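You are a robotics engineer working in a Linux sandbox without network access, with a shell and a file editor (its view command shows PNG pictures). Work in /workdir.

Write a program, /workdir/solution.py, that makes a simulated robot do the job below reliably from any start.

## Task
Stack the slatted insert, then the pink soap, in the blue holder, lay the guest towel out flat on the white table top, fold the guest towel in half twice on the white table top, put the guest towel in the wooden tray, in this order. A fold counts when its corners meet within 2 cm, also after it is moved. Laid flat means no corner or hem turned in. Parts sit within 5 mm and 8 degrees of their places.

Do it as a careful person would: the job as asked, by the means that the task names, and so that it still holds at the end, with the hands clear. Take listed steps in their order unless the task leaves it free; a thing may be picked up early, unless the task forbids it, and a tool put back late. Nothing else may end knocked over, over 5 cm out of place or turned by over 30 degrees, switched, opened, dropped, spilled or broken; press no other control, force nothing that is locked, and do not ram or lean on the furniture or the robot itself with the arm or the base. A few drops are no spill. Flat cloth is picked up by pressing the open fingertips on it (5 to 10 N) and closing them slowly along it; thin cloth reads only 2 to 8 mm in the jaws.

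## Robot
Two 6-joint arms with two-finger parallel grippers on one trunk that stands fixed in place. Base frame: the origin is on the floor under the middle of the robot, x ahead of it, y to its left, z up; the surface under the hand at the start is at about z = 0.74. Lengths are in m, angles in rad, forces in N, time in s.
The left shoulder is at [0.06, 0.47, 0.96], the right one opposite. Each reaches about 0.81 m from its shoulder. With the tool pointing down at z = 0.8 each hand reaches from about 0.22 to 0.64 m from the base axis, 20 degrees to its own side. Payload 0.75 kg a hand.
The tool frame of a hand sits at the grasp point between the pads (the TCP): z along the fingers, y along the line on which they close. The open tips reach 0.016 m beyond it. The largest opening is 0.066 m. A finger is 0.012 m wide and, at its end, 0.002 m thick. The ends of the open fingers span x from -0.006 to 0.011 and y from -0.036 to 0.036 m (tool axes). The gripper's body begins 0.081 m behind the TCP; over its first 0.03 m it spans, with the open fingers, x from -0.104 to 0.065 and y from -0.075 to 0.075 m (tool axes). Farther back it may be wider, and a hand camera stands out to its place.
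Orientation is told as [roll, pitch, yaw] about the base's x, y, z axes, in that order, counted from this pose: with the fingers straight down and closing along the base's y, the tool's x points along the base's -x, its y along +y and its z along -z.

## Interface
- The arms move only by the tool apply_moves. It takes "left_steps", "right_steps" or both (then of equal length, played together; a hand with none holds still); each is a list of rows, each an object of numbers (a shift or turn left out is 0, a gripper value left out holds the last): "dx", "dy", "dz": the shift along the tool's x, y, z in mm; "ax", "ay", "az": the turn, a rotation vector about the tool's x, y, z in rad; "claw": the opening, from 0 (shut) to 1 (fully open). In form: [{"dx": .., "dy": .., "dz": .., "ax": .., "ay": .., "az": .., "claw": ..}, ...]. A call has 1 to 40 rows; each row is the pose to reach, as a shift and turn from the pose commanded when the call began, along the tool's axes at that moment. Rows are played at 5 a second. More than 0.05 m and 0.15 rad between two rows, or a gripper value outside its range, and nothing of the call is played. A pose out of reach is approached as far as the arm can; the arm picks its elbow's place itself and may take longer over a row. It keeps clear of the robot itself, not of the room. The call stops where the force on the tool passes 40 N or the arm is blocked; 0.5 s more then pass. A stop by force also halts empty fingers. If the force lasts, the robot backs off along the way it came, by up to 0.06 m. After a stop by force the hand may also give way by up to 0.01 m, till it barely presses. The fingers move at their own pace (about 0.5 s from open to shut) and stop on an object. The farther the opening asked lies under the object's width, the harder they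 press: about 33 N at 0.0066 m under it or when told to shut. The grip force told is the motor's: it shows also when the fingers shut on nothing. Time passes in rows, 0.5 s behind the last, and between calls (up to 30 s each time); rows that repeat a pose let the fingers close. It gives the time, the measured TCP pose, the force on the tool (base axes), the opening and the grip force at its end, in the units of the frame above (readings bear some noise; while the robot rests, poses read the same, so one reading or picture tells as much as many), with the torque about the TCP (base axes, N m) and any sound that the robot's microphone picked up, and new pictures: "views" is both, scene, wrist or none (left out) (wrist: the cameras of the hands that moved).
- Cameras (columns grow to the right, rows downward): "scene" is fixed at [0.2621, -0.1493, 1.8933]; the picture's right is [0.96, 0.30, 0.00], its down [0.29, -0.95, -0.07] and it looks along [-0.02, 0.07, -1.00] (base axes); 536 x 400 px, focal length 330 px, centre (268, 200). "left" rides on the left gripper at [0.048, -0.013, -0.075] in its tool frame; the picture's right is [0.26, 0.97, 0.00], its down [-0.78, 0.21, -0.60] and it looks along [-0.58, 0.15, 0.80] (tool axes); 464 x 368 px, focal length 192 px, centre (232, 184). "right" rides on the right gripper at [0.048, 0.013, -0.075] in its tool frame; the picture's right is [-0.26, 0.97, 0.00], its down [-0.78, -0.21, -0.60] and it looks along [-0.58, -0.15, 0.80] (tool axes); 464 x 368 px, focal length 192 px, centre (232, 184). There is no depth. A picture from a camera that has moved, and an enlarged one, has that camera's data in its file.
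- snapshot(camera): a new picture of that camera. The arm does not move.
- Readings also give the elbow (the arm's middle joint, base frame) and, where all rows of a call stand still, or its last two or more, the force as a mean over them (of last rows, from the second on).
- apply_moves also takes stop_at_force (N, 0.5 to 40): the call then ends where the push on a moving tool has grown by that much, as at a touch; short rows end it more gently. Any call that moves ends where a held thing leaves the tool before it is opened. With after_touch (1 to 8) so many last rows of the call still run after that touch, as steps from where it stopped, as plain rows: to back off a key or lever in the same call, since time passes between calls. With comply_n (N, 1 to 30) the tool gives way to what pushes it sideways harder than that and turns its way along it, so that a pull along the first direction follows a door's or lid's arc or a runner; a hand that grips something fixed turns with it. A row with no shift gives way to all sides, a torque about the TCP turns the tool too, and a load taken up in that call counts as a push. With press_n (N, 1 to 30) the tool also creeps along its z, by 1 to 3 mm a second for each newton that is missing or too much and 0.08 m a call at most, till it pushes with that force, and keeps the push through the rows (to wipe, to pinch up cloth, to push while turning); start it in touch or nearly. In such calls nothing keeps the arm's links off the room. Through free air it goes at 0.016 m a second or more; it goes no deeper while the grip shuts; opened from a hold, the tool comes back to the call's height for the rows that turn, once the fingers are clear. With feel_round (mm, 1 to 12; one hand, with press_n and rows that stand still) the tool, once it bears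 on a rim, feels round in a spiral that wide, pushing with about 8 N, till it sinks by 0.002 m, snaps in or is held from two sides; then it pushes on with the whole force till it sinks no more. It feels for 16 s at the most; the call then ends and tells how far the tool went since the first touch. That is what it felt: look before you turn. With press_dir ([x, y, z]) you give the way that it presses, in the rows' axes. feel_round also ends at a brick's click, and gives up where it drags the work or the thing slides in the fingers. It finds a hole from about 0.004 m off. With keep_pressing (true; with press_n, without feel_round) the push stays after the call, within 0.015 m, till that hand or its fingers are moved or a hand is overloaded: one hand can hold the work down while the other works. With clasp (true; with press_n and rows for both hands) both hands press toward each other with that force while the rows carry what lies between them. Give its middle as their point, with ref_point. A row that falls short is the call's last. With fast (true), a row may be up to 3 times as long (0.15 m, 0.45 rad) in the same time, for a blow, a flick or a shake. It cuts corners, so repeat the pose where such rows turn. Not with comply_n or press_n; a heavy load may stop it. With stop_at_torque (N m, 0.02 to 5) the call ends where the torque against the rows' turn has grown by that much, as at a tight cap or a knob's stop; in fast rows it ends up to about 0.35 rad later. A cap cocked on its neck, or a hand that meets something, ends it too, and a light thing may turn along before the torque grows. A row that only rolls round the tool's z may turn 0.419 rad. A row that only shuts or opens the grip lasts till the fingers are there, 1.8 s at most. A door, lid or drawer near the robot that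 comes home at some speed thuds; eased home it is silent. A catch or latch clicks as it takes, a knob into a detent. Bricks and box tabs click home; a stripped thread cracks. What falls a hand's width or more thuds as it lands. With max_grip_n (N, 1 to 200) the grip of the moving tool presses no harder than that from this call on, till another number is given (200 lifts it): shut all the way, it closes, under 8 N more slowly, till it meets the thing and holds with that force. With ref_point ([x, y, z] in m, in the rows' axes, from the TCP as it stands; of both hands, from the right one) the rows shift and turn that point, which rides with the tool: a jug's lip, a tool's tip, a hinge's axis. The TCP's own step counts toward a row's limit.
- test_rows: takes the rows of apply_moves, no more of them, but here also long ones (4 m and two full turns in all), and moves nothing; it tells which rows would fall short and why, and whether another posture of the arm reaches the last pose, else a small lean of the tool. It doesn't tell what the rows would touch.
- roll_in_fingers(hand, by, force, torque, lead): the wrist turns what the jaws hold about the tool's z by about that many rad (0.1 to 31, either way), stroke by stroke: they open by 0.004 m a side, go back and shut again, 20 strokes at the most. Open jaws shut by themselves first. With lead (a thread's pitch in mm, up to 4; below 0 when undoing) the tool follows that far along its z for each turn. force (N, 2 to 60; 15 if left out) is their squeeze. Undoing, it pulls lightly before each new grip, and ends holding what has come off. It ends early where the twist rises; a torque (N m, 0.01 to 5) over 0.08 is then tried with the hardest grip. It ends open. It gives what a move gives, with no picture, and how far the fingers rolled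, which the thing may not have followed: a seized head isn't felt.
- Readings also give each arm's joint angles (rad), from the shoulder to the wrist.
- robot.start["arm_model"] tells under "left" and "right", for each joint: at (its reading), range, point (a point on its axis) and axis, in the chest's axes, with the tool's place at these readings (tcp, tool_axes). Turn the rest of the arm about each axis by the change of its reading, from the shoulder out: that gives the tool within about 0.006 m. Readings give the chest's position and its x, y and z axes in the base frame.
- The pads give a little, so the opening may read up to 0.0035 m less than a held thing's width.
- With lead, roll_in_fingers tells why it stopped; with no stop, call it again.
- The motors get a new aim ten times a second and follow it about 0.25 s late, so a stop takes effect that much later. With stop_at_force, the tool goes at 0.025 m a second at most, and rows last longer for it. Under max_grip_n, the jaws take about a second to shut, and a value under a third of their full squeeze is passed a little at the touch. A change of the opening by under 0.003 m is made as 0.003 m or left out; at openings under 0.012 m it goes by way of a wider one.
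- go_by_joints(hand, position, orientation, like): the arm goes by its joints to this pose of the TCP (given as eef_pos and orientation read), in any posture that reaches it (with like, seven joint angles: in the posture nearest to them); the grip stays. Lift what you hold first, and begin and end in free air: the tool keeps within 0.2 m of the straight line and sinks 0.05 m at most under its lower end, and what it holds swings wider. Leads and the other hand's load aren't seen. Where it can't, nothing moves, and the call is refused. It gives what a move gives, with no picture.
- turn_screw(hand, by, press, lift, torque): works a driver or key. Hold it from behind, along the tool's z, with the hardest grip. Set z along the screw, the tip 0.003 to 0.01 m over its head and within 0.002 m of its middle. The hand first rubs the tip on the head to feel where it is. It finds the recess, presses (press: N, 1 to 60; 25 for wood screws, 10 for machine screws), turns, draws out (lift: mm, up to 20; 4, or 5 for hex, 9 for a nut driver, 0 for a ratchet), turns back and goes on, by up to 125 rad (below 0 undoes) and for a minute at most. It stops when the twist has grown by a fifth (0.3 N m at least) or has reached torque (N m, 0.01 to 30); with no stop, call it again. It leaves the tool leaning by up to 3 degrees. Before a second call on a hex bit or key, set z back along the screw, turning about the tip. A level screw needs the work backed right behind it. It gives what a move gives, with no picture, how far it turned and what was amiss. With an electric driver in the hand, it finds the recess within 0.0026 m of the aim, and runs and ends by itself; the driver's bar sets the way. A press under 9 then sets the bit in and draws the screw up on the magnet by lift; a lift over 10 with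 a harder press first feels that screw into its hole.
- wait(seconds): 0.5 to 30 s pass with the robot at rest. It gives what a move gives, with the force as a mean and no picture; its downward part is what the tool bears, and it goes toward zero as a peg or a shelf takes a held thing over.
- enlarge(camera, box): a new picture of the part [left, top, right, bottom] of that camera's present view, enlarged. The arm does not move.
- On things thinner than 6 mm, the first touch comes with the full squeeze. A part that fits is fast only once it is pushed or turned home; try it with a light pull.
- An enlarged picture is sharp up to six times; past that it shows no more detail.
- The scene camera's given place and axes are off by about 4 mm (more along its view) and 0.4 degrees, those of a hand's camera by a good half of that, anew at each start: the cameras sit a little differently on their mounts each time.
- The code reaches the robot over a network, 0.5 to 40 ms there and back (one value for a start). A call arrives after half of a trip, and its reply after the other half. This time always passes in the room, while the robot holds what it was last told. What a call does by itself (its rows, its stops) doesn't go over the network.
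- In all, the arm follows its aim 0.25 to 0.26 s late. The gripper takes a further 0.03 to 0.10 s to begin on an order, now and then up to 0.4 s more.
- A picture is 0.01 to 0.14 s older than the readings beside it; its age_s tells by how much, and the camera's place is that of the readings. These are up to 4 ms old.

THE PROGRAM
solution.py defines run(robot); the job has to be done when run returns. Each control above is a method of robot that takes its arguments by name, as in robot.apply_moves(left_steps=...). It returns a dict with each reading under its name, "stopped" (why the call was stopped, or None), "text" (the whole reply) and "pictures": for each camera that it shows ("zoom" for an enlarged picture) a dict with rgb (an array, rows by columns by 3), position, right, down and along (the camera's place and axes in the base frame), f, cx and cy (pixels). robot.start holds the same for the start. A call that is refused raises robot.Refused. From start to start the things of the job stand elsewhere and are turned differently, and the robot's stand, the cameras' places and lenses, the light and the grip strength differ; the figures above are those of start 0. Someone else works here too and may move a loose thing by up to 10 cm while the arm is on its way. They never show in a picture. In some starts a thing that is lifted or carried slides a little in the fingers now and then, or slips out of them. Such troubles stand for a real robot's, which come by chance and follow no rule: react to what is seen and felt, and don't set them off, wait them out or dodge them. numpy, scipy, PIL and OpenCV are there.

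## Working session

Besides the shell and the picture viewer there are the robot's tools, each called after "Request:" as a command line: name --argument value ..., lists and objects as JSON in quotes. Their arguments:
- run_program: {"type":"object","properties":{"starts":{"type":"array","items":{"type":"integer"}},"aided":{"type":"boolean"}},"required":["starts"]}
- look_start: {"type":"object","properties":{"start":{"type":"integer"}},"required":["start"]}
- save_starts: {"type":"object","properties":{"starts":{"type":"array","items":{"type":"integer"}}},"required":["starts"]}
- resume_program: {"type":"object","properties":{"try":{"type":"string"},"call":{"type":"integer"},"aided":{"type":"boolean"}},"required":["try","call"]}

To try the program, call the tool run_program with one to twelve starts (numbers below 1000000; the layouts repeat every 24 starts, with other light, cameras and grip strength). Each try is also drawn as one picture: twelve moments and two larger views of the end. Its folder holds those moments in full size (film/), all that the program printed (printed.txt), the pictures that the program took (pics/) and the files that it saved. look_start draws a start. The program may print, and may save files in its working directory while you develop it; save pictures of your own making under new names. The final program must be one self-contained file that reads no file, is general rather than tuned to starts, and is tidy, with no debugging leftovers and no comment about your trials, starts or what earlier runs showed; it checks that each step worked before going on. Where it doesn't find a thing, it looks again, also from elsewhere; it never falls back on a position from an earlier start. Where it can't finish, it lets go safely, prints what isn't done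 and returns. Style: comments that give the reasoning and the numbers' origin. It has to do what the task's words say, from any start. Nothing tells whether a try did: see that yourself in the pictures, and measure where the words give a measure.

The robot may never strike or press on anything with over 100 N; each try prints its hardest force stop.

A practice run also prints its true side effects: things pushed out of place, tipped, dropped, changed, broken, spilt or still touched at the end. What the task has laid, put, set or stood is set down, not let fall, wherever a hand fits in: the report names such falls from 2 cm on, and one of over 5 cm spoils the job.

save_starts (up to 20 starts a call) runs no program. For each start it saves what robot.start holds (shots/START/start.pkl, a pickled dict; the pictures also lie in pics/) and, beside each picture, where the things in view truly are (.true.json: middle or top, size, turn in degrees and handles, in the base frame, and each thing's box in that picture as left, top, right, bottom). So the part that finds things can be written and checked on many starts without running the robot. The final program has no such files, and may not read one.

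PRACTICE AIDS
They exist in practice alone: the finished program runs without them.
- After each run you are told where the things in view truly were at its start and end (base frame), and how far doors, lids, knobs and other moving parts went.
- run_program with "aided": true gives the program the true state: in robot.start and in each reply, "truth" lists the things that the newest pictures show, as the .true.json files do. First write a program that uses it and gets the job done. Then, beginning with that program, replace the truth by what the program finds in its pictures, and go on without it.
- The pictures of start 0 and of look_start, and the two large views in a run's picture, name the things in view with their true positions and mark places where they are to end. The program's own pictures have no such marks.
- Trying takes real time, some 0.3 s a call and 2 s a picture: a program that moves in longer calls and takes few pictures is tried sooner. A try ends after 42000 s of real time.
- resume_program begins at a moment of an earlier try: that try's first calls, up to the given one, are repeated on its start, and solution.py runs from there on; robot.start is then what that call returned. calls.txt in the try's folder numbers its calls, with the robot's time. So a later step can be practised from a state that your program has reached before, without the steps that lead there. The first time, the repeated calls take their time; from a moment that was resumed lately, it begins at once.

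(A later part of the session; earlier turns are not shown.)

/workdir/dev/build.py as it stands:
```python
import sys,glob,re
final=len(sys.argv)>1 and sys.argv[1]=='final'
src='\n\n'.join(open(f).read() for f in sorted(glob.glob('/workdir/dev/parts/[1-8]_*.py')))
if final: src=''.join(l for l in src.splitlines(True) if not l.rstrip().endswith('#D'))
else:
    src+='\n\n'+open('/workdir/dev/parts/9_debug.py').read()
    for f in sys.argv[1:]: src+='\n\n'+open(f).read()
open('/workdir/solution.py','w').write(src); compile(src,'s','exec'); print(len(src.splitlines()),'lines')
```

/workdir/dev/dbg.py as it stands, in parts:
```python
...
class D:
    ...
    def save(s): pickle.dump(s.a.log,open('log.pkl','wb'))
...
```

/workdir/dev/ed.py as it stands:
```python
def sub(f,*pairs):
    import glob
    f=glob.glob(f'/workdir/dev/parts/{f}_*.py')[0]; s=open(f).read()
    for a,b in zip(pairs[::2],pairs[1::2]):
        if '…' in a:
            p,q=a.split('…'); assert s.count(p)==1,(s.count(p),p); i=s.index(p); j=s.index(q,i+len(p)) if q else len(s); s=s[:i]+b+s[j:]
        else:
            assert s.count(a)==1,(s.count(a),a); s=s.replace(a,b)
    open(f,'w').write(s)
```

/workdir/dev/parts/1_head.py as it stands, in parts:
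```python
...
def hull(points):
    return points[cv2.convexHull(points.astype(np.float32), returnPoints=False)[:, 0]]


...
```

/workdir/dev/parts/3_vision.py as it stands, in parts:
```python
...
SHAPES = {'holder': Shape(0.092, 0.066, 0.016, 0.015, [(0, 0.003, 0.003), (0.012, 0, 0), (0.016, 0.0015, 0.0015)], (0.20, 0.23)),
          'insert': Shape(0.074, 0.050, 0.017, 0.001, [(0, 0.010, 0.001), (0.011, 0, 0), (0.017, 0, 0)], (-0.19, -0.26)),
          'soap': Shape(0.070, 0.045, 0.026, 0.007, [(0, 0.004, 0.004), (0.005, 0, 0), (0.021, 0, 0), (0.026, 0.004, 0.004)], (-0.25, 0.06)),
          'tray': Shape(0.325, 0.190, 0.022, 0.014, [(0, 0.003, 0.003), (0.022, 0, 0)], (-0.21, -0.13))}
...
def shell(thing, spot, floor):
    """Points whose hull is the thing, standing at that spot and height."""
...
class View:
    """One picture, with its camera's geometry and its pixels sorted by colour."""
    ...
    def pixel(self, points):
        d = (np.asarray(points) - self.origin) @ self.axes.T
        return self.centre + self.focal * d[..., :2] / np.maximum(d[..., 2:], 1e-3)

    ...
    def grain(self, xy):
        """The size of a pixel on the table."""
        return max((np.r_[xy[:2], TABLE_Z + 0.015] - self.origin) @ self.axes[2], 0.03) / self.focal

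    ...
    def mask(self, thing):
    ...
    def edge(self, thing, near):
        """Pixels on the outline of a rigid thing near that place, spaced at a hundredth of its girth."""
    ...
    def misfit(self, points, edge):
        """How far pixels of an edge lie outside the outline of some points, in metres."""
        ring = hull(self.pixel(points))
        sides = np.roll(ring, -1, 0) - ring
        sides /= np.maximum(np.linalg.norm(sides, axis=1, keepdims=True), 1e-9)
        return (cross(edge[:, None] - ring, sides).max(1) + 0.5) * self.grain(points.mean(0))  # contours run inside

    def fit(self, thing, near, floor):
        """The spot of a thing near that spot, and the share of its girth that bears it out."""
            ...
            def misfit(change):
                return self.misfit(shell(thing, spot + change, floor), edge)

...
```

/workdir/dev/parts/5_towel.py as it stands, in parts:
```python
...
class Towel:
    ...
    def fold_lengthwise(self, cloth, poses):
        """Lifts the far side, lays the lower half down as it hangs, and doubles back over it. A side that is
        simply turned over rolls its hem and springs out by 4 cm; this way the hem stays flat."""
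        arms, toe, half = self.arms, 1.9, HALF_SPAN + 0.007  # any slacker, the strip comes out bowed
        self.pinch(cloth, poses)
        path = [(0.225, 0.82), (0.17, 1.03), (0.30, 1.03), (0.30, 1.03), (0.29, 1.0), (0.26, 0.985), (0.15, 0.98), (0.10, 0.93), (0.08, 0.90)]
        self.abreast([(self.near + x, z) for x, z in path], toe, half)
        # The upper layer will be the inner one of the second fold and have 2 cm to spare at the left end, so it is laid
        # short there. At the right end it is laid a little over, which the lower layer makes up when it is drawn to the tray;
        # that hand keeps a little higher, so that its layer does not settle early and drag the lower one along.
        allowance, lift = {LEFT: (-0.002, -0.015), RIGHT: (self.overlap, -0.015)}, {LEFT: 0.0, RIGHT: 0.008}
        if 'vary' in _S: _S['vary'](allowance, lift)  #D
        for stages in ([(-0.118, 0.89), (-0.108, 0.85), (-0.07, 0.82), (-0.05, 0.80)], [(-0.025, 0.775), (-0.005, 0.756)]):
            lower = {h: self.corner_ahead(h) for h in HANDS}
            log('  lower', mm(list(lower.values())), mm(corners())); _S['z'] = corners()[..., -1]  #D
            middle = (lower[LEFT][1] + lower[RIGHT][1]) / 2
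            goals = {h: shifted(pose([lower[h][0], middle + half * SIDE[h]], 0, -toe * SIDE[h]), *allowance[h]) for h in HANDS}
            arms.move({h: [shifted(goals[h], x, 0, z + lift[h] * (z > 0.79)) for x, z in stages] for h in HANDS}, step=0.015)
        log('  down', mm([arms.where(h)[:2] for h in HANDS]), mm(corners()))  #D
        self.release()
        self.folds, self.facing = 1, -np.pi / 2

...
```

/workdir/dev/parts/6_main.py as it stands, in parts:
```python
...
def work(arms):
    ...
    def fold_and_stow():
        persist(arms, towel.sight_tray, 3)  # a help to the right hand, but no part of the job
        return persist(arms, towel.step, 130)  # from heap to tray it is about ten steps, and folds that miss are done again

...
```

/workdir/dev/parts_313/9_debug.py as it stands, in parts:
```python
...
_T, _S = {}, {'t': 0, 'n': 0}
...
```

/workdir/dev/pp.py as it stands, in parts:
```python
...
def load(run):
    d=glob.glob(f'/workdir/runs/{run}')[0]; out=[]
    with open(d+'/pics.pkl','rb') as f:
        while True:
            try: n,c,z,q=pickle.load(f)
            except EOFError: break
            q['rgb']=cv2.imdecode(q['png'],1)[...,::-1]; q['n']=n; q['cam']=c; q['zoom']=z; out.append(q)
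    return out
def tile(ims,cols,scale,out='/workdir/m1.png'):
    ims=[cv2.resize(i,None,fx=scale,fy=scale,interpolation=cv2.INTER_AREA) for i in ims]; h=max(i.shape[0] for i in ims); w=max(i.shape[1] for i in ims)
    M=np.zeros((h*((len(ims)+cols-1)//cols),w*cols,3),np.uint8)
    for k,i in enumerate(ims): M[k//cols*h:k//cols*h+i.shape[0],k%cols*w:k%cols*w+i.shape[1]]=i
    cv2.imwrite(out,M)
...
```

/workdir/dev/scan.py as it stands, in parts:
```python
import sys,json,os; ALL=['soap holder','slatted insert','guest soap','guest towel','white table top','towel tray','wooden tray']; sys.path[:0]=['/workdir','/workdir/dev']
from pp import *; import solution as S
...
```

```bash
cd /workdir; grep -n "^DARKEST" -B1 -A1 dev/parts/3_vision.py; grep -h "sees tray" runs/323*/log.txt runs/319*/log.txt | awk '{printf "%s ", $NF}'; cat > dev/t1.py <<'E'
import sys; sys.path[:0]=['/workdir','/workdir/dev']
import pp, cv2, numpy as np, solution as S
P=[q for q in pp.load('323_start610') if q['cam']=='right'][0]
v=S.View(P); print(v.white)
near=np.array([.409,-.249,.459]); e=v.edge('tray',near); s,sc=v.fit('tray',near,.74); print(len(e),s,sc)
print(np.round(v.misfit(S.shell('tray',s,.74),e)*1000))
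im=np.ascontiguousarray(P['rgb'][...,::-1]).copy()
for p in e: cv2.circle(im,tuple(int(x) for x in p),2,(0,255,0),-1)
cv2.polylines(im,[S.hull(v.pixel(S.shell('tray',s,.74))).astype(np.int32)],True,(0,0,255))
pp.tile([im,np.dstack([v.mask('tray')*255,v.hidden*255,v.hidden*0]).astype(np.uint8)],2,1)
E
python3 dev/t1.py
```

```text
12-SMALL = 'holder', 'insert', 'soap'
13:DARKEST = {'holder': -2.2, 'insert': -1.5, 'soap': -1.2, 'tray': -1.9, 'towel': -2.7}  # ln of brightness against white
14-COVERS = {'holder': ('insert', 'soap', 'towel'), 'insert': ('soap', 'towel'), 'soap': ('towel',), 'tray': ('towel',)}
0.64 0.45 0.52 0.36 0.67 0.52 0.56 0.38 0.52 0.51 0.54 0.65 0.7 0.39 0.5 0.4 0.84 0.38 0.62 0.38 0.12 0.12 0.12 0.6 0.63 0.52 0.38 0.69 0.43 0.56 0.49 0.7 0.52 0.45 0.43 0.67 0.36 0.58 0.63 0.65 0.5 0.57 0.65 0.76 0.43 0.18 0.62 [-0.066 -0.134  5.172]
60 [ 0.394 -0.249  0.452] 0.12
[-1. -1. -1. -1. -1. -1. -1. -1. -1. -1. -1. -1. -1. -1. -1. -0. -8. -8. -8. -9. -9. -7. -6. -6. -6. -6. -6. -6. -6. -6. -5. -5. -5. -5. -5. -5. -5. -5. -5. -5. -4. -4. -4. -4. -4. -4. -4. -3. -3.
 -2. -1. -1. -1. -0.  0.  0.  1.  1.  1.  1.]
```

View /workdir/m1.png

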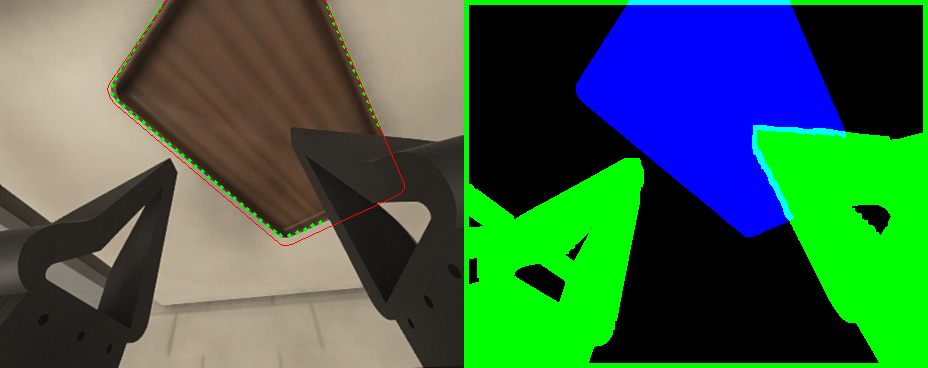

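```bash
cd /workdir/dev; python3 - <<'E'
from ed import sub
sub(3, "good = abs(misfit(change)) < 0.002 + self.grain(near)", "good = abs(misfit(change)) < max(0.002, SHAPES[thing].length / 50) + self.grain(near)  # the scale errs by 2 %")
E
cd ..; cat > dev/x36.py <<'E'
import time as _time
class Cap(BaseException): pass
_run, _log = run, log
def log(*a):
    _log(*a)
    if _time.time() - _S['t0'] > 1650: raise Cap
def run(robot):
    _S.update(t0=_time.time())
    try: _run(robot)
    except Cap: print('cap')
E
python3 dev/build.py dev/x36.py; python3 dev/t1.py | head -2
```

```text
1692 lines
[-0.066 -0.134  5.172]
60 [ 0.394 -0.249  0.452] 0.525
```

Request:
run_program --starts '[612,613,614,615,616,617,618,619,620,621,622,610]' --aided true

```text
start 612: the program ran to its end; ended at 719 s after 475 calls; force stops 0; side effects: none; picture: runs/324_start612/film.png
truly, at the start (base frame, m): soap holder middle [0.527, 0.11, 0.748], turned -58.0 degrees; slatted insert middle [0.572, 0.247, 0.748], turned 166.0 degrees; guest soap middle [0.523, -0.093, 0.753], turned -158.0 degrees; guest towel middle [0.3, 0.262, 0.76], its own corners [[0.297, 0.367, 0.743], [0.252, 0.241, 0.743], [0.24, 0.124, 0.757], [0.389, 0.367, 0.743]], 31% lying open; white table top top [0.52, -0.12, 0.74], turned -90.0 degrees; towel tray top [0.426, -0.445, 0.746], turned -77.0 degrees; wooden tray middle [0.426, -0.445, 0.751], turned -77.0 degrees
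truly, at the end (base frame, m): soap holder middle [0.576, 0.356, 0.748], turned -58.0 degrees; slatted insert middle [0.575, 0.356, 0.754], turned 123.0 degrees; guest soap middle [0.574, 0.357, 0.776], turned 122.0 degrees; guest towel middle [0.36, 0.21, 0.753], its own corners [[0.413, 0.45, 0.755], [0.341, 0.074, 0.753], [0.425, 0.052, 0.755], [0.312, 0.259, 0.743]], 37% lying open; white table top top [0.52, -0.12, 0.74], turned -90.0 degrees; towel tray top [0.426, -0.445, 0.746], turned -77.0 degrees
cap

start 613: the program ran to its end; ended at 733 s after 490 calls; force stops 0; side effects: guest towel is still touched; picture: runs/324_start613/film.png
truly, at the start (base frame, m): soap holder middle [0.483, 0.244, 0.748], turned -171.0 degrees; slatted insert middle [0.485, 0.42, 0.748], turned -175.0 degrees; guest soap middle [0.57, 0.11, 0.753], turned 10.0 degrees; guest towel middle [0.311, 0.341, 0.761], its own corners [[0.33, 0.431, 0.743], [0.264, 0.319, 0.743], [0.251, 0.298, 0.784], [0.401, 0.425, 0.743]], 26% lying open; white table top top [0.52, -0.02, 0.74], turned -90.0 degrees; towel tray top [0.465, -0.288, 0.746], turned -109.0 degrees; wooden tray middle [0.465, -0.288, 0.751], turned -109.0 degrees
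truly, at the end (base frame, m): soap holder middle [0.591, 0.39, 0.748], turned -162.0 degrees; slatted insert middle [0.594, 0.391, 0.754], turned -162.0 degrees; guest soap middle [0.591, 0.39, 0.776], turned 19.0 degrees; guest towel middle [0.345, 0.274, 0.756], its own corners [[0.369, 0.363, 0.743], [0.358, 0.129, 0.744], [0.361, 0.132, 0.777], [0.368, 0.414, 0.742]], 37% lying open; white table top top [0.52, -0.02, 0.74], turned -90.0 degrees; towel tray top [0.465, -0.288, 0.746], turned -109.0 degrees; wooden tray middle [0.465, -0.288, 0.751], turned -109.0 degrees
cap

start 614: the program ran to its end; ended at 783 s after 529 calls; force stops 0; side effects: guest towel is still touched; picture: runs/324_start614/film.png
truly, at the start (base frame, m): soap holder middle [0.572, 0.233, 0.748], turned 33.0 degrees; slatted insert middle [0.515, 0.415, 0.748], turned 50.0 degrees; guest soap middle [0.556, 0.011, 0.753], turned -37.0 degrees; guest towel middle [0.294, 0.268, 0.761], its own corners [[0.314, 0.366, 0.743], [0.238, 0.255, 0.743], [0.29, 0.141, 0.743], [0.399, 0.345, 0.743]], 30% lying open; white table top top [0.52, -0.02, 0.74], turned -90.0 degrees; towel tray top [0.513, -0.262, 0.746], turned -116.0 degrees; wooden tray middle [0.513, -0.262, 0.751], turned -116.0 degrees
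truly, at the end (base frame, m): soap holder middle [0.613, 0.473, 0.748], turned 33.0 degrees; slatted insert middle [0.613, 0.473, 0.754], turned 31.0 degrees; guest soap middle [0.615, 0.474, 0.776], turned 33.0 degrees; guest towel middle [0.471, 0.119, 0.75], its own corners [[0.537, -0.123, 0.744], [0.381, 0.219, 0.749], [0.511, 0.328, 0.777], [0.306, 0.02, 0.743]], 60% lying open; white table top top [0.52, -0.02, 0.74], turned -90.0 degrees; towel tray top [0.513, -0.262, 0.746], turned -116.0 degrees
cap

start 615: the program ran to its end; ended at 747 s after 505 calls; force stops 0; side effects: guest towel is still touched; picture: runs/324_start615/film.png
truly, at the start (base frame, m): soap holder middle [0.584, 0.303, 0.748], turned 10.0 degrees; slatted insert middle [0.502, 0.54, 0.748], turned -108.0 degrees; guest soap middle [0.566, 0.062, 0.753], turned 141.0 degrees; guest towel middle [0.364, 0.311, 0.761], its own corners [[0.356, 0.411, 0.743], [0.321, 0.282, 0.743], [0.313, 0.253, 0.793], [0.448, 0.41, 0.743]], 26% lying open; white table top top [0.57, 0.03, 0.74], turned -90.0 degrees; towel tray top [0.497, -0.204, 0.746], turned -78.0 degrees; wooden tray middle [0.497, -0.204, 0.751], turned -78.0 degrees
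truly, at the end (base frame, m): soap holder middle [0.617, 0.466, 0.748], turned 31.0 degrees; slatted insert middle [0.617, 0.466, 0.754], turned -149.0 degrees; guest soap middle [0.618, 0.465, 0.776], turned -148.0 degrees; guest towel middle [0.338, 0.041, 0.805], its own corners [[0.509, 0.09, 0.755], [0.229, 0.103, 0.92], [0.216, 0.108, 0.92], [0.503, 0.1, 0.743]], 35% lying open; white table top top [0.57, 0.03, 0.74], turned -90.0 degrees; towel tray top [0.497, -0.204, 0.746], turned -78.0 degrees; wooden tray middle [0.497, -0.204, 0.751], turned -78.0 degrees
cap

start 616: the program ran to its end; ended at 783 s after 516 calls; force stops 0; side effects: guest towel is still touched; picture: runs/324_start616/film.png
truly, at the start (base frame, m): soap holder middle [0.637, 0.107, 0.748], turned -110.0 degrees; slatted insert middle [0.576, 0.259, 0.748], turned -41.0 degrees; guest soap middle [0.439, -0.022, 0.753], turned -40.0 degrees; guest towel middle [0.326, 0.282, 0.761], its own corners [[0.312, 0.379, 0.743], [0.285, 0.249, 0.743], [0.275, 0.222, 0.789], [0.407, 0.387, 0.743]], 26% lying open; white table top top [0.57, -0.07, 0.74], turned -90.0 degrees; towel tray top [0.56, -0.362, 0.746], turned -110.0 degrees; wooden tray middle [0.56, -0.362, 0.751], turned -110.0 degrees
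truly, at the end (base frame, m): soap holder middle [0.62, 0.356, 0.748], turned -121.0 degrees; slatted insert middle [0.618, 0.355, 0.754], turned -123.0 degrees; guest soap middle [0.621, 0.354, 0.776], turned -120.0 degrees; guest towel middle [0.35, 0.21, 0.754], its own corners [[0.379, 0.069, 0.748], [0.393, 0.444, 0.808], [0.386, 0.287, 0.743], [0.292, -0.022, 0.743]], 65% lying open; white table top top [0.57, -0.07, 0.74], turned -90.0 degrees; towel tray top [0.56, -0.362, 0.746], turned -110.0 degrees
cap

start 617: the program ran to its end; ended at 708 s after 467 calls; force stops 0; side effects: guest towel is still touched; picture: runs/324_start617/film.png
truly, at the start (base frame, m): soap holder middle [0.505, 0.113, 0.748], turned 142.0 degrees; slatted insert middle [0.553, 0.29, 0.748], turned -156.0 degrees; guest soap middle [0.676, 0.141, 0.753], turned 91.0 degrees; guest towel middle [0.349, 0.366, 0.76], its own corners [[0.339, 0.466, 0.743], [0.307, 0.335, 0.743], [0.301, 0.24, 0.758], [0.431, 0.479, 0.743]], 29% lying open; white table top top [0.57, 0.03, 0.74], turned -90.0 degrees; towel tray top [0.469, -0.241, 0.746], turned -91.0 degrees; wooden tray middle [0.469, -0.241, 0.751], turned -91.0 degrees
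truly, at the end (base frame, m): soap holder middle [0.582, 0.405, 0.748], turned 121.0 degrees; slatted insert middle [0.581, 0.403, 0.754], turned 121.0 degrees; guest soap middle [0.583, 0.404, 0.776], turned 121.0 degrees; guest towel middle [0.372, 0.269, 0.76], its own corners [[0.311, 0.381, 0.753], [0.44, 0.149, 0.746], [0.356, 0.062, 0.75], [0.372, 0.367, 0.754]], 34% lying open; white table top top [0.57, 0.03, 0.74], turned -90.0 degrees; towel tray top [0.466, -0.248, 0.746], turned -90.0 degrees
cap

start 618: the program ran to its end; ended at 721 s after 515 calls; force stops 0; side effects: guest towel is still touched; picture: runs/324_start618/film.png
truly, at the start (base frame, m): soap holder middle [0.678, 0.416, 0.748], turned -29.0 degrees; slatted insert middle [0.546, 0.459, 0.748], turned -128.0 degrees; guest soap middle [0.574, 0.293, 0.753], turned -2.0 degrees; guest towel middle [0.373, 0.266, 0.761], its own corners [[0.387, 0.364, 0.743], [0.324, 0.246, 0.743], [0.308, 0.224, 0.784], [0.485, 0.346, 0.743]], 26% lying open; white table top top [0.62, -0.02, 0.74], turned -90.0 degrees; towel tray top [0.536, -0.34, 0.746], turned -99.0 degrees
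truly, at the end (base frame, m): soap holder middle [0.607, 0.556, 0.748], turned -30.0 degrees; slatted insert middle [0.607, 0.558, 0.754], turned 149.0 degrees; guest soap middle [0.606, 0.557, 0.776], turned -30.0 degrees; guest towel middle [0.436, 0.015, 0.755], its own corners [[0.515, 0.057, 0.75], [0.502, 0.054, 0.756], [0.503, 0.045, 0.762], [0.512, 0.073, 0.749]], 24% lying open; white table top top [0.62, -0.02, 0.74], turned -90.0 degrees; towel tray top [0.531, -0.342, 0.746], turned -98.0 degrees; wooden tray middle [0.531, -0.342, 0.751], turned -98.0 degrees
cap

start 619: the program ran to its end; ended at 657 s after 437 calls; force stops 0; side effects: guest towel is still touched; picture: runs/324_start619/film.png
truly, at the start (base frame, m): soap holder middle [0.489, 0.213, 0.748], turned -1.0 degrees; slatted insert middle [0.586, 0.35, 0.748], turned 55.0 degrees; guest soap middle [0.435, 0.051, 0.753], turned -3.0 degrees; guest towel middle [0.312, 0.269, 0.758], its own corners [[0.318, 0.369, 0.743], [0.263, 0.25, 0.743], [0.311, 0.113, 0.743], [0.389, 0.377, 0.743]], 37% lying open; white table top top [0.52, -0.02, 0.74], turned -90.0 degrees; towel tray top [0.382, -0.276, 0.746], turned -78.0 degrees; wooden tray middle [0.382, -0.276, 0.751], turned -78.0 degrees
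truly, at the end (base frame, m): soap holder middle [0.596, 0.46, 0.748], turned 19.0 degrees; slatted insert middle [0.598, 0.461, 0.754], turned 18.0 degrees; guest soap middle [0.597, 0.46, 0.776], turned 19.0 degrees; guest towel middle [0.328, 0.066, 0.745], its own corners [[0.469, -0.124, 0.766], [0.441, 0.261, 0.761], [0.185, 0.258, 0.743], [0.198, -0.136, 0.746]], 95% lying open; white table top top [0.52, -0.02, 0.74], turned -90.0 degrees; towel tray top [0.382, -0.276, 0.746], turned -78.0 degrees; wooden tray middle [0.382, -0.276, 0.751], turned -78.0 degrees
cap

start 620: the program ran to its end; ended at 614 s after 447 calls; force stops 0; side effects: none; picture: runs/324_start620/film.png
truly, at the start (base frame, m): soap holder middle [0.612, 0.218, 0.748], turned -166.0 degrees; slatted insert middle [0.606, 0.367, 0.748], turned -102.0 degrees; guest soap middle [0.532, -0.051, 0.753], turned 83.0 degrees; guest towel middle [0.403, 0.259, 0.758], its own corners [[0.389, 0.364, 0.743], [0.358, 0.233, 0.743], [0.355, 0.14, 0.762], [0.474, 0.374, 0.743]], 34% lying open; white table top top [0.57, -0.07, 0.74], turned -90.0 degrees; towel tray top [0.492, -0.449, 0.746], turned -83.0 degrees; wooden tray middle [0.492, -0.449, 0.751], turned -83.0 degrees
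truly, at the end (base frame, m): soap holder middle [0.622, 0.225, 0.748], turned -160.0 degrees; slatted insert middle [0.621, 0.225, 0.754], turned -160.0 degrees; guest soap middle [0.621, 0.226, 0.776], turned 20.0 degrees; guest towel middle [0.494, -0.445, 0.758], its own corners [[0.586, -0.37, 0.758], [0.58, -0.367, 0.762], [0.578, -0.372, 0.768], [0.577, -0.371, 0.749]], 26% lying open; white table top top [0.57, -0.07, 0.74], turned -90.0 degrees; towel tray top [0.492, -0.449, 0.746], turned -83.0 degrees
t581 insert [1, 0] z0.754 soap [1, 0] z0.776
t610 insert [1, 0] z0.754 soap [1, 0] z0.776
Done.

start 621: the program ran to its end; ended at 736 s after 487 calls; force stops 0; side effects: none; picture: runs/324_start621/film.png
truly, at the start (base frame, m): soap holder middle [0.702, 0.215, 0.748], turned 16.0 degrees; slatted insert middle [0.617, 0.373, 0.748], turned -134.0 degrees; guest soap middle [0.576, 0.187, 0.753], turned 150.0 degrees; guest towel middle [0.367, 0.387, 0.761], its own corners [[0.361, 0.485, 0.743], [0.324, 0.358, 0.743], [0.314, 0.33, 0.786], [0.458, 0.487, 0.743]], 26% lying open; white table top top [0.57, 0.03, 0.74], turned -90.0 degrees; towel tray top [0.53, -0.307, 0.746], turned -93.0 degrees; wooden tray middle [0.53, -0.307, 0.751], turned -93.0 degrees
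truly, at the end (base frame, m): soap holder middle [0.576, 0.472, 0.748], turned -5.0 degrees; slatted insert middle [0.575, 0.472, 0.754], turned 175.0 degrees; guest soap middle [0.576, 0.472, 0.776], turned 175.0 degrees; guest towel middle [0.481, 0.015, 0.746], its own corners [[0.676, 0.084, 0.755], [0.291, 0.079, 0.749], [0.28, 0.079, 0.744], [0.677, 0.084, 0.743]], 52% lying open; white table top top [0.57, 0.03, 0.74], turned -90.0 degrees; towel tray top [0.531, -0.311, 0.746], turned -92.0 degrees
cap

start 622: the program ran to its end; ended at 839 s after 563 calls; force stops 0; side effects: guest towel is still touched; picture: runs/324_start622/film.png
truly, at the start (base frame, m): soap holder middle [0.525, -0.018, 0.748], turned -122.0 degrees; slatted insert middle [0.634, 0.111, 0.748], turned 118.0 degrees; guest soap middle [0.457, 0.245, 0.753], turned 13.0 degrees; guest towel middle [0.282, 0.266, 0.76], its own corners [[0.295, 0.36, 0.743], [0.237, 0.243, 0.743], [0.2, 0.165, 0.762], [0.379, 0.363, 0.743]], 29% lying open; white table top top [0.52, -0.02, 0.74], turned -90.0 degrees; towel tray top [0.478, -0.364, 0.746], turned -113.0 degrees; wooden tray middle [0.478, -0.364, 0.751], turned -113.0 degrees
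truly, at the end (base frame, m): soap holder middle [0.588, 0.342, 0.748], turned -142.0 degrees; slatted insert middle [0.585, 0.343, 0.754], turned 38.0 degrees; guest soap middle [0.587, 0.343, 0.776], turned 37.0 degrees; guest towel middle [0.336, 0.023, 0.749], its own corners [[0.274, -0.214, 0.789], [0.477, 0.11, 0.744], [0.274, 0.246, 0.8], [0.475, -0.059, 0.753]], 58% lying open; white table top top [0.52, -0.02, 0.74], turned -90.0 degrees; towel tray top [0.478, -0.364, 0.746], turned -113.0 degrees; wooden tray middle [0.478, -0.364, 0.751], turned -113.0 degrees
cap

start 610: the program ran to its end; ended at 694 s after 471 calls; force stops 0; side effects: none; picture: runs/324_start610/film.png
truly, at the start (base frame, m): soap holder middle [0.489, 0.285, 0.748], turned -95.0 degrees; slatted insert middle [0.632, 0.187, 0.748], turned -7.0 degrees; guest soap middle [0.435, -0.005, 0.753], turned 109.0 degrees; guest towel middle [0.308, 0.351, 0.761], its own corners [[0.324, 0.444, 0.743], [0.26, 0.33, 0.743], [0.316, 0.203, 0.743], [0.397, 0.438, 0.743]], 28% lying open; white table top top [0.52, -0.02, 0.74], turned -90.0 degrees; towel tray top [0.397, -0.25, 0.746], turned -64.0 degrees; wooden tray middle [0.397, -0.25, 0.751], turned -64.0 degrees
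truly, at the end (base frame, m): soap holder middle [0.544, 0.438, 0.748], turned -86.0 degrees; slatted insert middle [0.544, 0.438, 0.754], turned -85.0 degrees; guest soap middle [0.545, 0.436, 0.776], turned 94.0 degrees; guest towel middle [0.366, 0.137, 0.746], its own corners [[0.415, 0.343, 0.743], [0.44, -0.051, 0.743], [0.442, -0.056, 0.758], [0.428, 0.323, 0.752]], 51% lying open; white table top top [0.52, -0.02, 0.74], turned -90.0 degrees; towel tray top [0.397, -0.25, 0.746], turned -64.0 degrees; wooden tray middle [0.397, -0.25, 0.751], turned -64.0 degrees
cap
```

```bash
cd /workdir; python3 dev/sm.py 324 | cut -c1-600; python3 dev/f2.py 324
```

```text
* 324s610 471/694 ch si ci ss cs .D ....267:F1(5,1)(-1,-7) .g59/78z782 .316:Q21 M21/25 REDO D .D ... | cap
* 324s612 475/719 sh ch ci ss cs .D .D .D .D .D .D ...342:F1(9,3)(-1,-9) .g48/67z778 .396:Q26 M? REDO D .D .D | cap
* 324s613 490/733 ch ci ss cs .D .D .D .D ....316:F1(-9,-7)(1,-13) .g40/94z793 .361:Q26 M? REDO D .D .D .D .D . | cap
* 324s614 529/782 ch 18:!jaws did not close on holder sh ch 53:!row 5 (left hand): held thing left tool; com ch ci ss cs .D .D .D .D .D ..365:F1(5,-5)(6,-8) .g47/97z781 .415:Q18 M18/21 REDO D .D .D .D | cap
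* 324s615 505/747 ch ci ci ss cs .D .D .D ......D ....473:F1(-8,-7)(8,-20) .g70/90z788 | cap
* 324s616 516/783 sh ch ci ci ss cs .D .D .D .D .D ...359:F1(-3,-8)(11,-17) .g46/83z784 .405:Q15 M14/21 REDO D .D .D .D . | cap
* 324s617 467/708 ch ci ss cs .D .D .D 259:anch .272:!pinch did not take cloth ...328:F1(4,-6)(7,-12) .g70/87z787 .377:Q15 M15/19 REDO D .D .D . | cap
* 324s618 515/721 sh ci cs 76:!row 4 (left hand): held thing left tool; com cs .D .150:!pinch did not take cloth .D .D ...279:F1(9,-4)(3,-11) .g46/77z781 .327:Q18 M? REDO D .D ..443:F1(-6,-7)(10,-20) .g46/119z790 .489:Q13 M12/18 REDO | cap
* 324s619 437/657 ch ci cs .D .D ..207:F1(0,-7)(-3,-9) .g49/88z781 .254:Q18 M18/22 REDO D .D .D .D .D .D . | cap
* 324s620 444/610 ci 19:!jaws did not close on insert si sh ch ci ss cs .D ....299:F1(1,-8)(7,-18) .g59/78z794 .346:Q11 M11/12 .365:Q11 n10.7 n8.9/-0.30 .400:Q9 .418:Q9 T12 425:anch push | t610 insert [1,0] z0.754 soap [1,0] z0.776 Done.
* 324s621 487/736 sh ch ci ss cs .D .D .D .244:!pinch did not take cloth ...298:F1(-3,-8)(-2,-14) .g51/116z782 .340:Q46 REDO D .D .D ...472:F1(-2,1)(2,-11) | cap
* 324s622 563/839 sh ch si ci ci ci ci 161:!jaws did not close on insert cs cs cs .D .D ....402:F1(1,-9)(3,-11) .g70/51z776 .451:Q34 REDO D .D .D .D .D | cap
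324s610:316 F1(5,1)(-1,-7) g59/78 len202@-41 210x143 | 0,-5 11,-5 -9,0 Q21
324s612:396 F1(9,3)(-1,-9) g48/67 len195@-43 205x150 | 2,-10 4,3 -17,9 Q26
324s613:361 F1(-9,-7)(1,-13) g40/94 len194@-61 195x143 | -6,7 -25,3 -14,7 Q26
324s614:415 F1(5,-5)(6,-8) g47/97 len192@-49 209x144 | -4,-5 14,-3 -1,-3 Q18

324s616:405 F1(-3,-8)(11,-17) g46/83 len198@-40 204x145 | -7,2 5,-8 -5,-7 Q15
324s617:377 F1(4,-6)(7,-12) g70/87 len193@-62 208x142 | -6,-5 10,-5 1,-2 Q15
324s618:327 F1(9,-4)(3,-11) g46/77 len196@-40 205x148 | -3,-10 4,-7 -13,-13 Q18
324s618:489 F1(-6,-7)(10,-20) g46/119 len197@-40 208x146 | -8,7 4,3 -8,1 Q13
324s619:254 F1(0,-7)(-3,-9) g49/88 len199@-41 208x140 | -6,0 4,-6 -14,-2 Q18
324s620:346 F1(1,-8)(7,-18) g59/78 len193@-50 197x144 | -7,-2 -4,-2 -4,-10 Q11 | -7,-2 -4,-2 -4,-10 Q11 n n | -9,-1 -4,2 -6,-2 Q9 | -9,0 -6,4 -8,-1 Q9
324s621:340 F1(-3,-8)(-2,-14) g51/116 len220@-41 222x140 | -8,5 -34,2 -46,3 Q46
324s622:451 F1(1,-9)(3,-11) g70/51 len196@-40 217x141 | -7,0 -22,-3 -34,-1 Q34
```

```bash
cd /workdir; sed -i 's/{LEFT: (-0.002, -0.015), RIGHT/{LEFT: (0.0, -0.015), RIGHT/' dev/parts/5_towel.py; sed -i 's/towel.step, 130)/towel.step, 140)/' dev/parts/6_main.py; python3 dev/build.py final; cp -r dev/parts dev/parts_325; cp solution.py dev/final_325.py; python3 - <<'E'
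import ast, builtins, re, symtable
src=open('/workdir/solution.py').read(); tree=ast.parse(src)
import runpy; g=runpy.run_path('/workdir/solution.py')
def walk(t):
    for s in t.get_symbols():
        if s.is_global() and s.is_referenced() and s.get_name() not in g and not hasattr(builtins,s.get_name()): print('UNDEF',t.get_name(),s.get_name())
        if t.get_type()=='function' and s.is_local() and not s.is_referenced() and s.get_name() not in ('_','self') and len(re.findall(r'\b'+re.escape(s.get_name())+r'\b',src))<3: print('unused',t.get_name(),s.get_name())
    for c in t.get_children(): walk(c)
walk(symtable.symtable(src,'s','exec'))
for n in list(g)+[n.name for n in ast.walk(tree) if isinstance(n,ast.FunctionDef)]+list({n.attr for n in ast.walk(tree) if isinstance(n,ast.Attribute) and isinstance(n.ctx,ast.Store)}):
    if not n.startswith('__') and len(re.findall(r'\b'+n+r'\b',src))<2: print('once',n)
print([l for l in src.splitlines() if re.search(r'#D|_S\b|truth|open\(|print\(|trial|\bruns? \d|practice',l)])
E
```

```text
1560 lines
UNDEF top h
unused take_diagonal away_from
unused fold_lengthwise allowance
["    print('Not done: ' + '; '.join(undone) if undone else 'Done.')"]
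```

```bash
cd /workdir; grep -n "^[A-Z].* for h in\|away_from\|allowance" solution.py | cut -c1-160
```

```text
121:SHOULDER = {h: np.array([0.06, 0.47 * SIDE[h], 0.96]) for h in HANDS}
1162:        away_from = middle if self.last_held is None else self.last_held
1163:        found = sorted(tips(cloth.outline), key=lambda tip: -dist(tip.xy, away_from)) if inside is None else []
1272:        allowance, lift = {LEFT: (0.0, -0.015), RIGHT: (self.overlap, -0.015)}, {LEFT: 0.0, RIGHT: 0.008}
1276:            goals = {h: shifted(pose([lower[h][0], middle + half * SIDE[h]], 0, -toe * SIDE[h]), *allowance[h]) for h in HANDS}
```

Request:
run_program --starts '[1000,1001,1002,1003,1004,1005,1006,1007,1008,1009,1010,1011]'

```text
start 1000: the program ran to its end; ended at 991 s after 702 calls; force stops 0; side effects: none; picture: runs/325_start1000/film.png
truly, at the start (base frame, m): soap holder middle [0.637, 0.107, 0.748], turned -110.0 degrees; slatted insert middle [0.576, 0.259, 0.748], turned -41.0 degrees; guest soap middle [0.439, -0.022, 0.753], turned -40.0 degrees; guest towel middle [0.326, 0.282, 0.761], its own corners [[0.312, 0.379, 0.743], [0.285, 0.249, 0.743], [0.275, 0.222, 0.789], [0.407, 0.387, 0.743]], 26% lying open; white table top top [0.57, -0.07, 0.74], turned -90.0 degrees; towel tray top [0.56, -0.362, 0.746], turned -110.0 degrees
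truly, at the end (base frame, m): soap holder middle [0.63, 0.116, 0.748], turned -117.0 degrees; slatted insert middle [0.631, 0.116, 0.754], turned -117.0 degrees; guest soap middle [0.63, 0.116, 0.776], turned -117.0 degrees; guest towel middle [0.563, -0.364, 0.759], its own corners [[0.675, -0.337, 0.765], [0.675, -0.337, 0.754], [0.67, -0.328, 0.749], [0.669, -0.331, 0.772]], 26% lying open; white table top top [0.57, -0.07, 0.74], turned -90.0 degrees; towel tray top [0.559, -0.365, 0.746], turned -109.0 degrees
Done.

start 1001: the simulator could not run this start; take another

start 1002: the simulator could not run this start; take another

start 1003: the simulator could not run this start; take another

start 1004: the program ran to its end; ended at 919 s after 644 calls; force stops 0; side effects: none; picture: runs/325_start1004/film.png
truly, at the start (base frame, m): soap holder middle [0.612, 0.218, 0.748], turned -166.0 degrees; slatted insert middle [0.606, 0.367, 0.748], turned -102.0 degrees; guest soap middle [0.532, -0.051, 0.753], turned 83.0 degrees; guest towel middle [0.403, 0.259, 0.758], its own corners [[0.389, 0.364, 0.743], [0.358, 0.233, 0.743], [0.355, 0.14, 0.762], [0.474, 0.374, 0.743]], 34% lying open; white table top top [0.57, -0.07, 0.74], turned -90.0 degrees; towel tray top [0.492, -0.449, 0.746], turned -83.0 degrees
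truly, at the end (base frame, m): soap holder middle [0.617, 0.231, 0.748], turned -158.0 degrees; slatted insert middle [0.617, 0.233, 0.754], turned -157.0 degrees; guest soap middle [0.619, 0.232, 0.776], turned 22.0 degrees; guest towel middle [0.493, -0.453, 0.758], its own corners [[0.573, -0.376, 0.768], [0.577, -0.382, 0.749], [0.581, -0.382, 0.755], [0.586, -0.381, 0.761]], 26% lying open; white table top top [0.57, -0.07, 0.74], turned -90.0 degrees; towel tray top [0.492, -0.449, 0.746], turned -83.0 degrees
Done.

start 1005: the simulator could not run this start; take another

start 1006: the simulator could not run this start; take another

start 1007: the simulator could not run this start; take another

start 1008: the program ran to its end; ended at 1543 s after 1018 calls; force stops 0; side effects: none; picture: runs/325_start1008/film.png
truly, at the start (base frame, m): soap holder middle [0.478, 0.13, 0.748], turned -152.0 degrees; slatted insert middle [0.543, 0.295, 0.748], turned 73.0 degrees; guest soap middle [0.577, 0.018, 0.753], turned -148.0 degrees; guest towel middle [0.325, 0.183, 0.761], its own corners [[0.334, 0.283, 0.743], [0.277, 0.161, 0.743], [0.27, 0.124, 0.796], [0.417, 0.272, 0.743]], 27% lying open; white table top top [0.52, -0.12, 0.74], turned -90.0 degrees; towel tray top [0.375, -0.436, 0.746], turned -82.0 degrees; wooden tray middle [0.375, -0.436, 0.751], turned -82.0 degrees
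truly, at the end (base frame, m): soap holder middle [0.471, 0.137, 0.748], turned -152.0 degrees; slatted insert middle [0.474, 0.136, 0.754], turned 28.0 degrees; guest soap middle [0.472, 0.138, 0.776], turned -151.0 degrees; guest towel middle [0.378, -0.433, 0.758], its own corners [[0.459, -0.354, 0.749], [0.456, -0.358, 0.769], [0.472, -0.363, 0.758], [0.463, -0.358, 0.754]], 27% lying open; white table top top [0.52, -0.12, 0.74], turned -90.0 degrees; towel tray top [0.375, -0.436, 0.746], turned -82.0 degrees; wooden tray middle [0.375, -0.436, 0.751], turned -82.0 degrees
Done.

start 1009: the simulator could not run this start; take another

start 1010: the program ran to its end; ended at 608 s after 438 calls; force stops 0; side effects: none; picture: runs/325_start1010/film.png
truly, at the start (base frame, m): soap holder middle [0.513, -0.071, 0.748], turned -22.0 degrees; slatted insert middle [0.435, 0.377, 0.748], turned 62.0 degrees; guest soap middle [0.695, 0.188, 0.753], turned 84.0 degrees; guest towel middle [0.274, 0.198, 0.761], its own corners [[0.251, 0.295, 0.743], [0.238, 0.162, 0.743], [0.233, 0.136, 0.788], [0.341, 0.312, 0.743]], 26% lying open; white table top top [0.52, -0.12, 0.74], turned -90.0 degrees; towel tray top [0.482, -0.442, 0.746], turned -84.0 degrees; wooden tray middle [0.482, -0.442, 0.751], turned -84.0 degrees
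truly, at the end (base frame, m): soap holder middle [0.526, -0.053, 0.748], turned -25.0 degrees; slatted insert middle [0.528, -0.052, 0.754], turned 157.0 degrees; guest soap middle [0.525, -0.05, 0.776], turned 155.0 degrees; guest towel middle [0.486, -0.445, 0.758], its own corners [[0.584, -0.384, 0.757], [0.587, -0.382, 0.763], [0.571, -0.376, 0.769], [0.582, -0.387, 0.749]], 26% lying open; white table top top [0.52, -0.12, 0.74], turned -90.0 degrees; towel tray top [0.482, -0.442, 0.746], turned -84.0 degrees
Done.

start 1011: the simulator could not run this start; take another
```

```bash
cd /workdir; df -h /workdir /tmp | cat; free -m; for r in runs/325*; do echo $r $(ls $r | tr '\n' ' ') $(stat -c '%y' $r | cut -c12-19) $(ls $r/pics 2>/dev/null | wc -l) "$(tail -1 $r/calls.txt 2>/dev/null)" "$(tail -c 300 $r/printed.txt 2>/dev/null)"; done; du -sh runs; ps aux --sort=-rss | head -8 | cut -c1-160
cat > dev/judge.py <<'E'
import numpy as np
from itertools import combinations
def j(n,h0,h,i,s,c):
    d=lambda a,b:round(float(np.hypot(a[0]-b[0],a[1]-b[1])),1); t=lambda a,b:abs((a[2]-b[2]+90)%180-90)
    print(n,'holder',d(h0,h),t(h0,h),'insert',d(i,h),t(i,h),'soap',d(s,h),d(s,i),t(s,h),'corners',max(d(a,b) for a,b in combinations(c,2)))
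j(1000,(637,107,-110),(630,116,-117),(631,116,-117),(630,116,-117),[(675,-337),(675,-337),(670,-328),(669,-331)])
j(1004,(612,218,-166),(617,231,-158),(617,233,-157),(619,232,22),[(573,-376),(577,-382),(581,-382),(586,-381)])
j(1008,(478,130,-152),(471,137,-152),(474,136,28),(472,138,-151),[(459,-354),(456,-358),(472,-363),(463,-358)])
j(1010,(513,-71,-22),(526,-53,-25),(528,-52,157),(525,-50,155),[(584,-384),(587,-382),(571,-376),(582,-387)])
E
python3 dev/judge.py
```

```text
Filesystem      Size  Used Avail Use% Mounted on
/dev/vda        252G   14G   68G  17% /
/dev/vda        252G   14G   68G  17% /
               total        used        free      shared  buff/cache   available
Mem:            3984         431        3383          13         465        3553
Swap:              0           0           0
runs/325_start1000 calls.txt film film.png pics printed.txt solution.py 18:24:57 430 702 991.4 s go_by_joints Done.
runs/325_start1001 pics printed.txt solution.py 17:55:55 616  
runs/325_start1002 pics printed.txt solution.py 17:55:56 562  
runs/325_start1003 pics printed.txt solution.py 17:55:45 540  
runs/325_start1004 calls.txt film film.png pics printed.txt solution.py 18:22:33 424 644 919.0 s go_by_joints Done.
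runs/325_start1005 pics printed.txt solution.py 17:55:46 542  
runs/325_start1006 pics printed.txt solution.py 17:55:45 568  
runs/325_start1007 pics printed.txt solution.py 17:55:56 546  
runs/325_start1008 calls.txt film film.png pics printed.txt solution.py 18:36:31 570 1018 1543.4 s go_by_joints Done.
runs/325_start1009 pics printed.txt solution.py 17:55:57 540  
runs/325_start1010 calls.txt film film.png pics printed.txt solution.py 18:11:12 264 438 608.3 s go_by_joints Done.
runs/325_start1011 pics printed.txt solution.py 17:55:54 558  
12G	runs
USER       PID %CPU %MEM    VSZ   RSS TTY      STAT START   TIME COMMAND
root         1  0.3  0.3  68176 15156 ?        S<Ll Jan03   9:41 /process_api --firecracker-init --addr 0.0.0.0:2024 --max-ws-buffer-size 32768 --block-local-co
agent      650  0.0  0.1   6292  5192 ?        Ss   Jan03   0:01 bash /dev/fd/3
agent    31366  0.0  0.1   7112  4232 ?        R    18:39   0:00 ps aux --sort=-rss
agent    31202  0.0  0.0   6292  3392 ?        S    18:39   0:00 bash /dev/fd/3
agent    31368  0.0  0.0   7696  3264 ?        S    18:39   0:00 cut -c1-160
agent    31367  0.0  0.0   7696  3216 ?        S    18:39   0:00 head -8
1000 holder 11.4 7 insert 1.0 0 soap 0.0 1.0 0 corners 10.3
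1004 holder 13.9 8 insert 2.0 1 soap 2.2 2.2 0 corners 13.9
1008 holder 9.9 0 insert 3.2 0 soap 1.4 2.8 1 corners 16.8
1010 holder 22.2 3 insert 2.2 2 soap 3.2 3.6 0 corners 17.1
```

```bash
cd /workdir; for r in runs/325*; do f=$(ls -t $r/pics | head -1); echo $r $f $(stat -c '%y' $r/pics/$f | cut -c12-19); done; python3 - <<'E'
from PIL import Image, ImageDraw
import glob,os
W=Image.new('RGB',(402*4,300*3))
for k,d in enumerate(sorted(glob.glob('/workdir/runs/325*'))):
    f=max(glob.glob(d+'/pics/*scene.png'),key=lambda f:int(os.path.basename(f).split('_')[0]))
    im=Image.open(f).convert('RGB').resize((402,300)); ImageDraw.Draw(im).text((4,4),d[-4:],fill='yellow'); W.paste(im,(402*(k%4),300*(k//4)))
W.save('m1.png')
E
```

```text
runs/325_start1000 000_left.json 00:00:00
runs/325_start1001 000_left.json 00:00:00
runs/325_start1002 000_left.json 00:00:00
runs/325_start1003 000_left.json 00:00:00
runs/325_start1004 000_left.json 00:00:00
runs/325_start1005 000_left.json 00:00:00
runs/325_start1006 000_left.json 00:00:00
runs/325_start1007 000_left.json 00:00:00
runs/325_start1008 000_left.json 00:00:00
runs/325_start1009 000_left.json 00:00:00
runs/325_start1010 000_left.json 00:00:00
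runs/325_start1011 000_left.json 00:00:00
```

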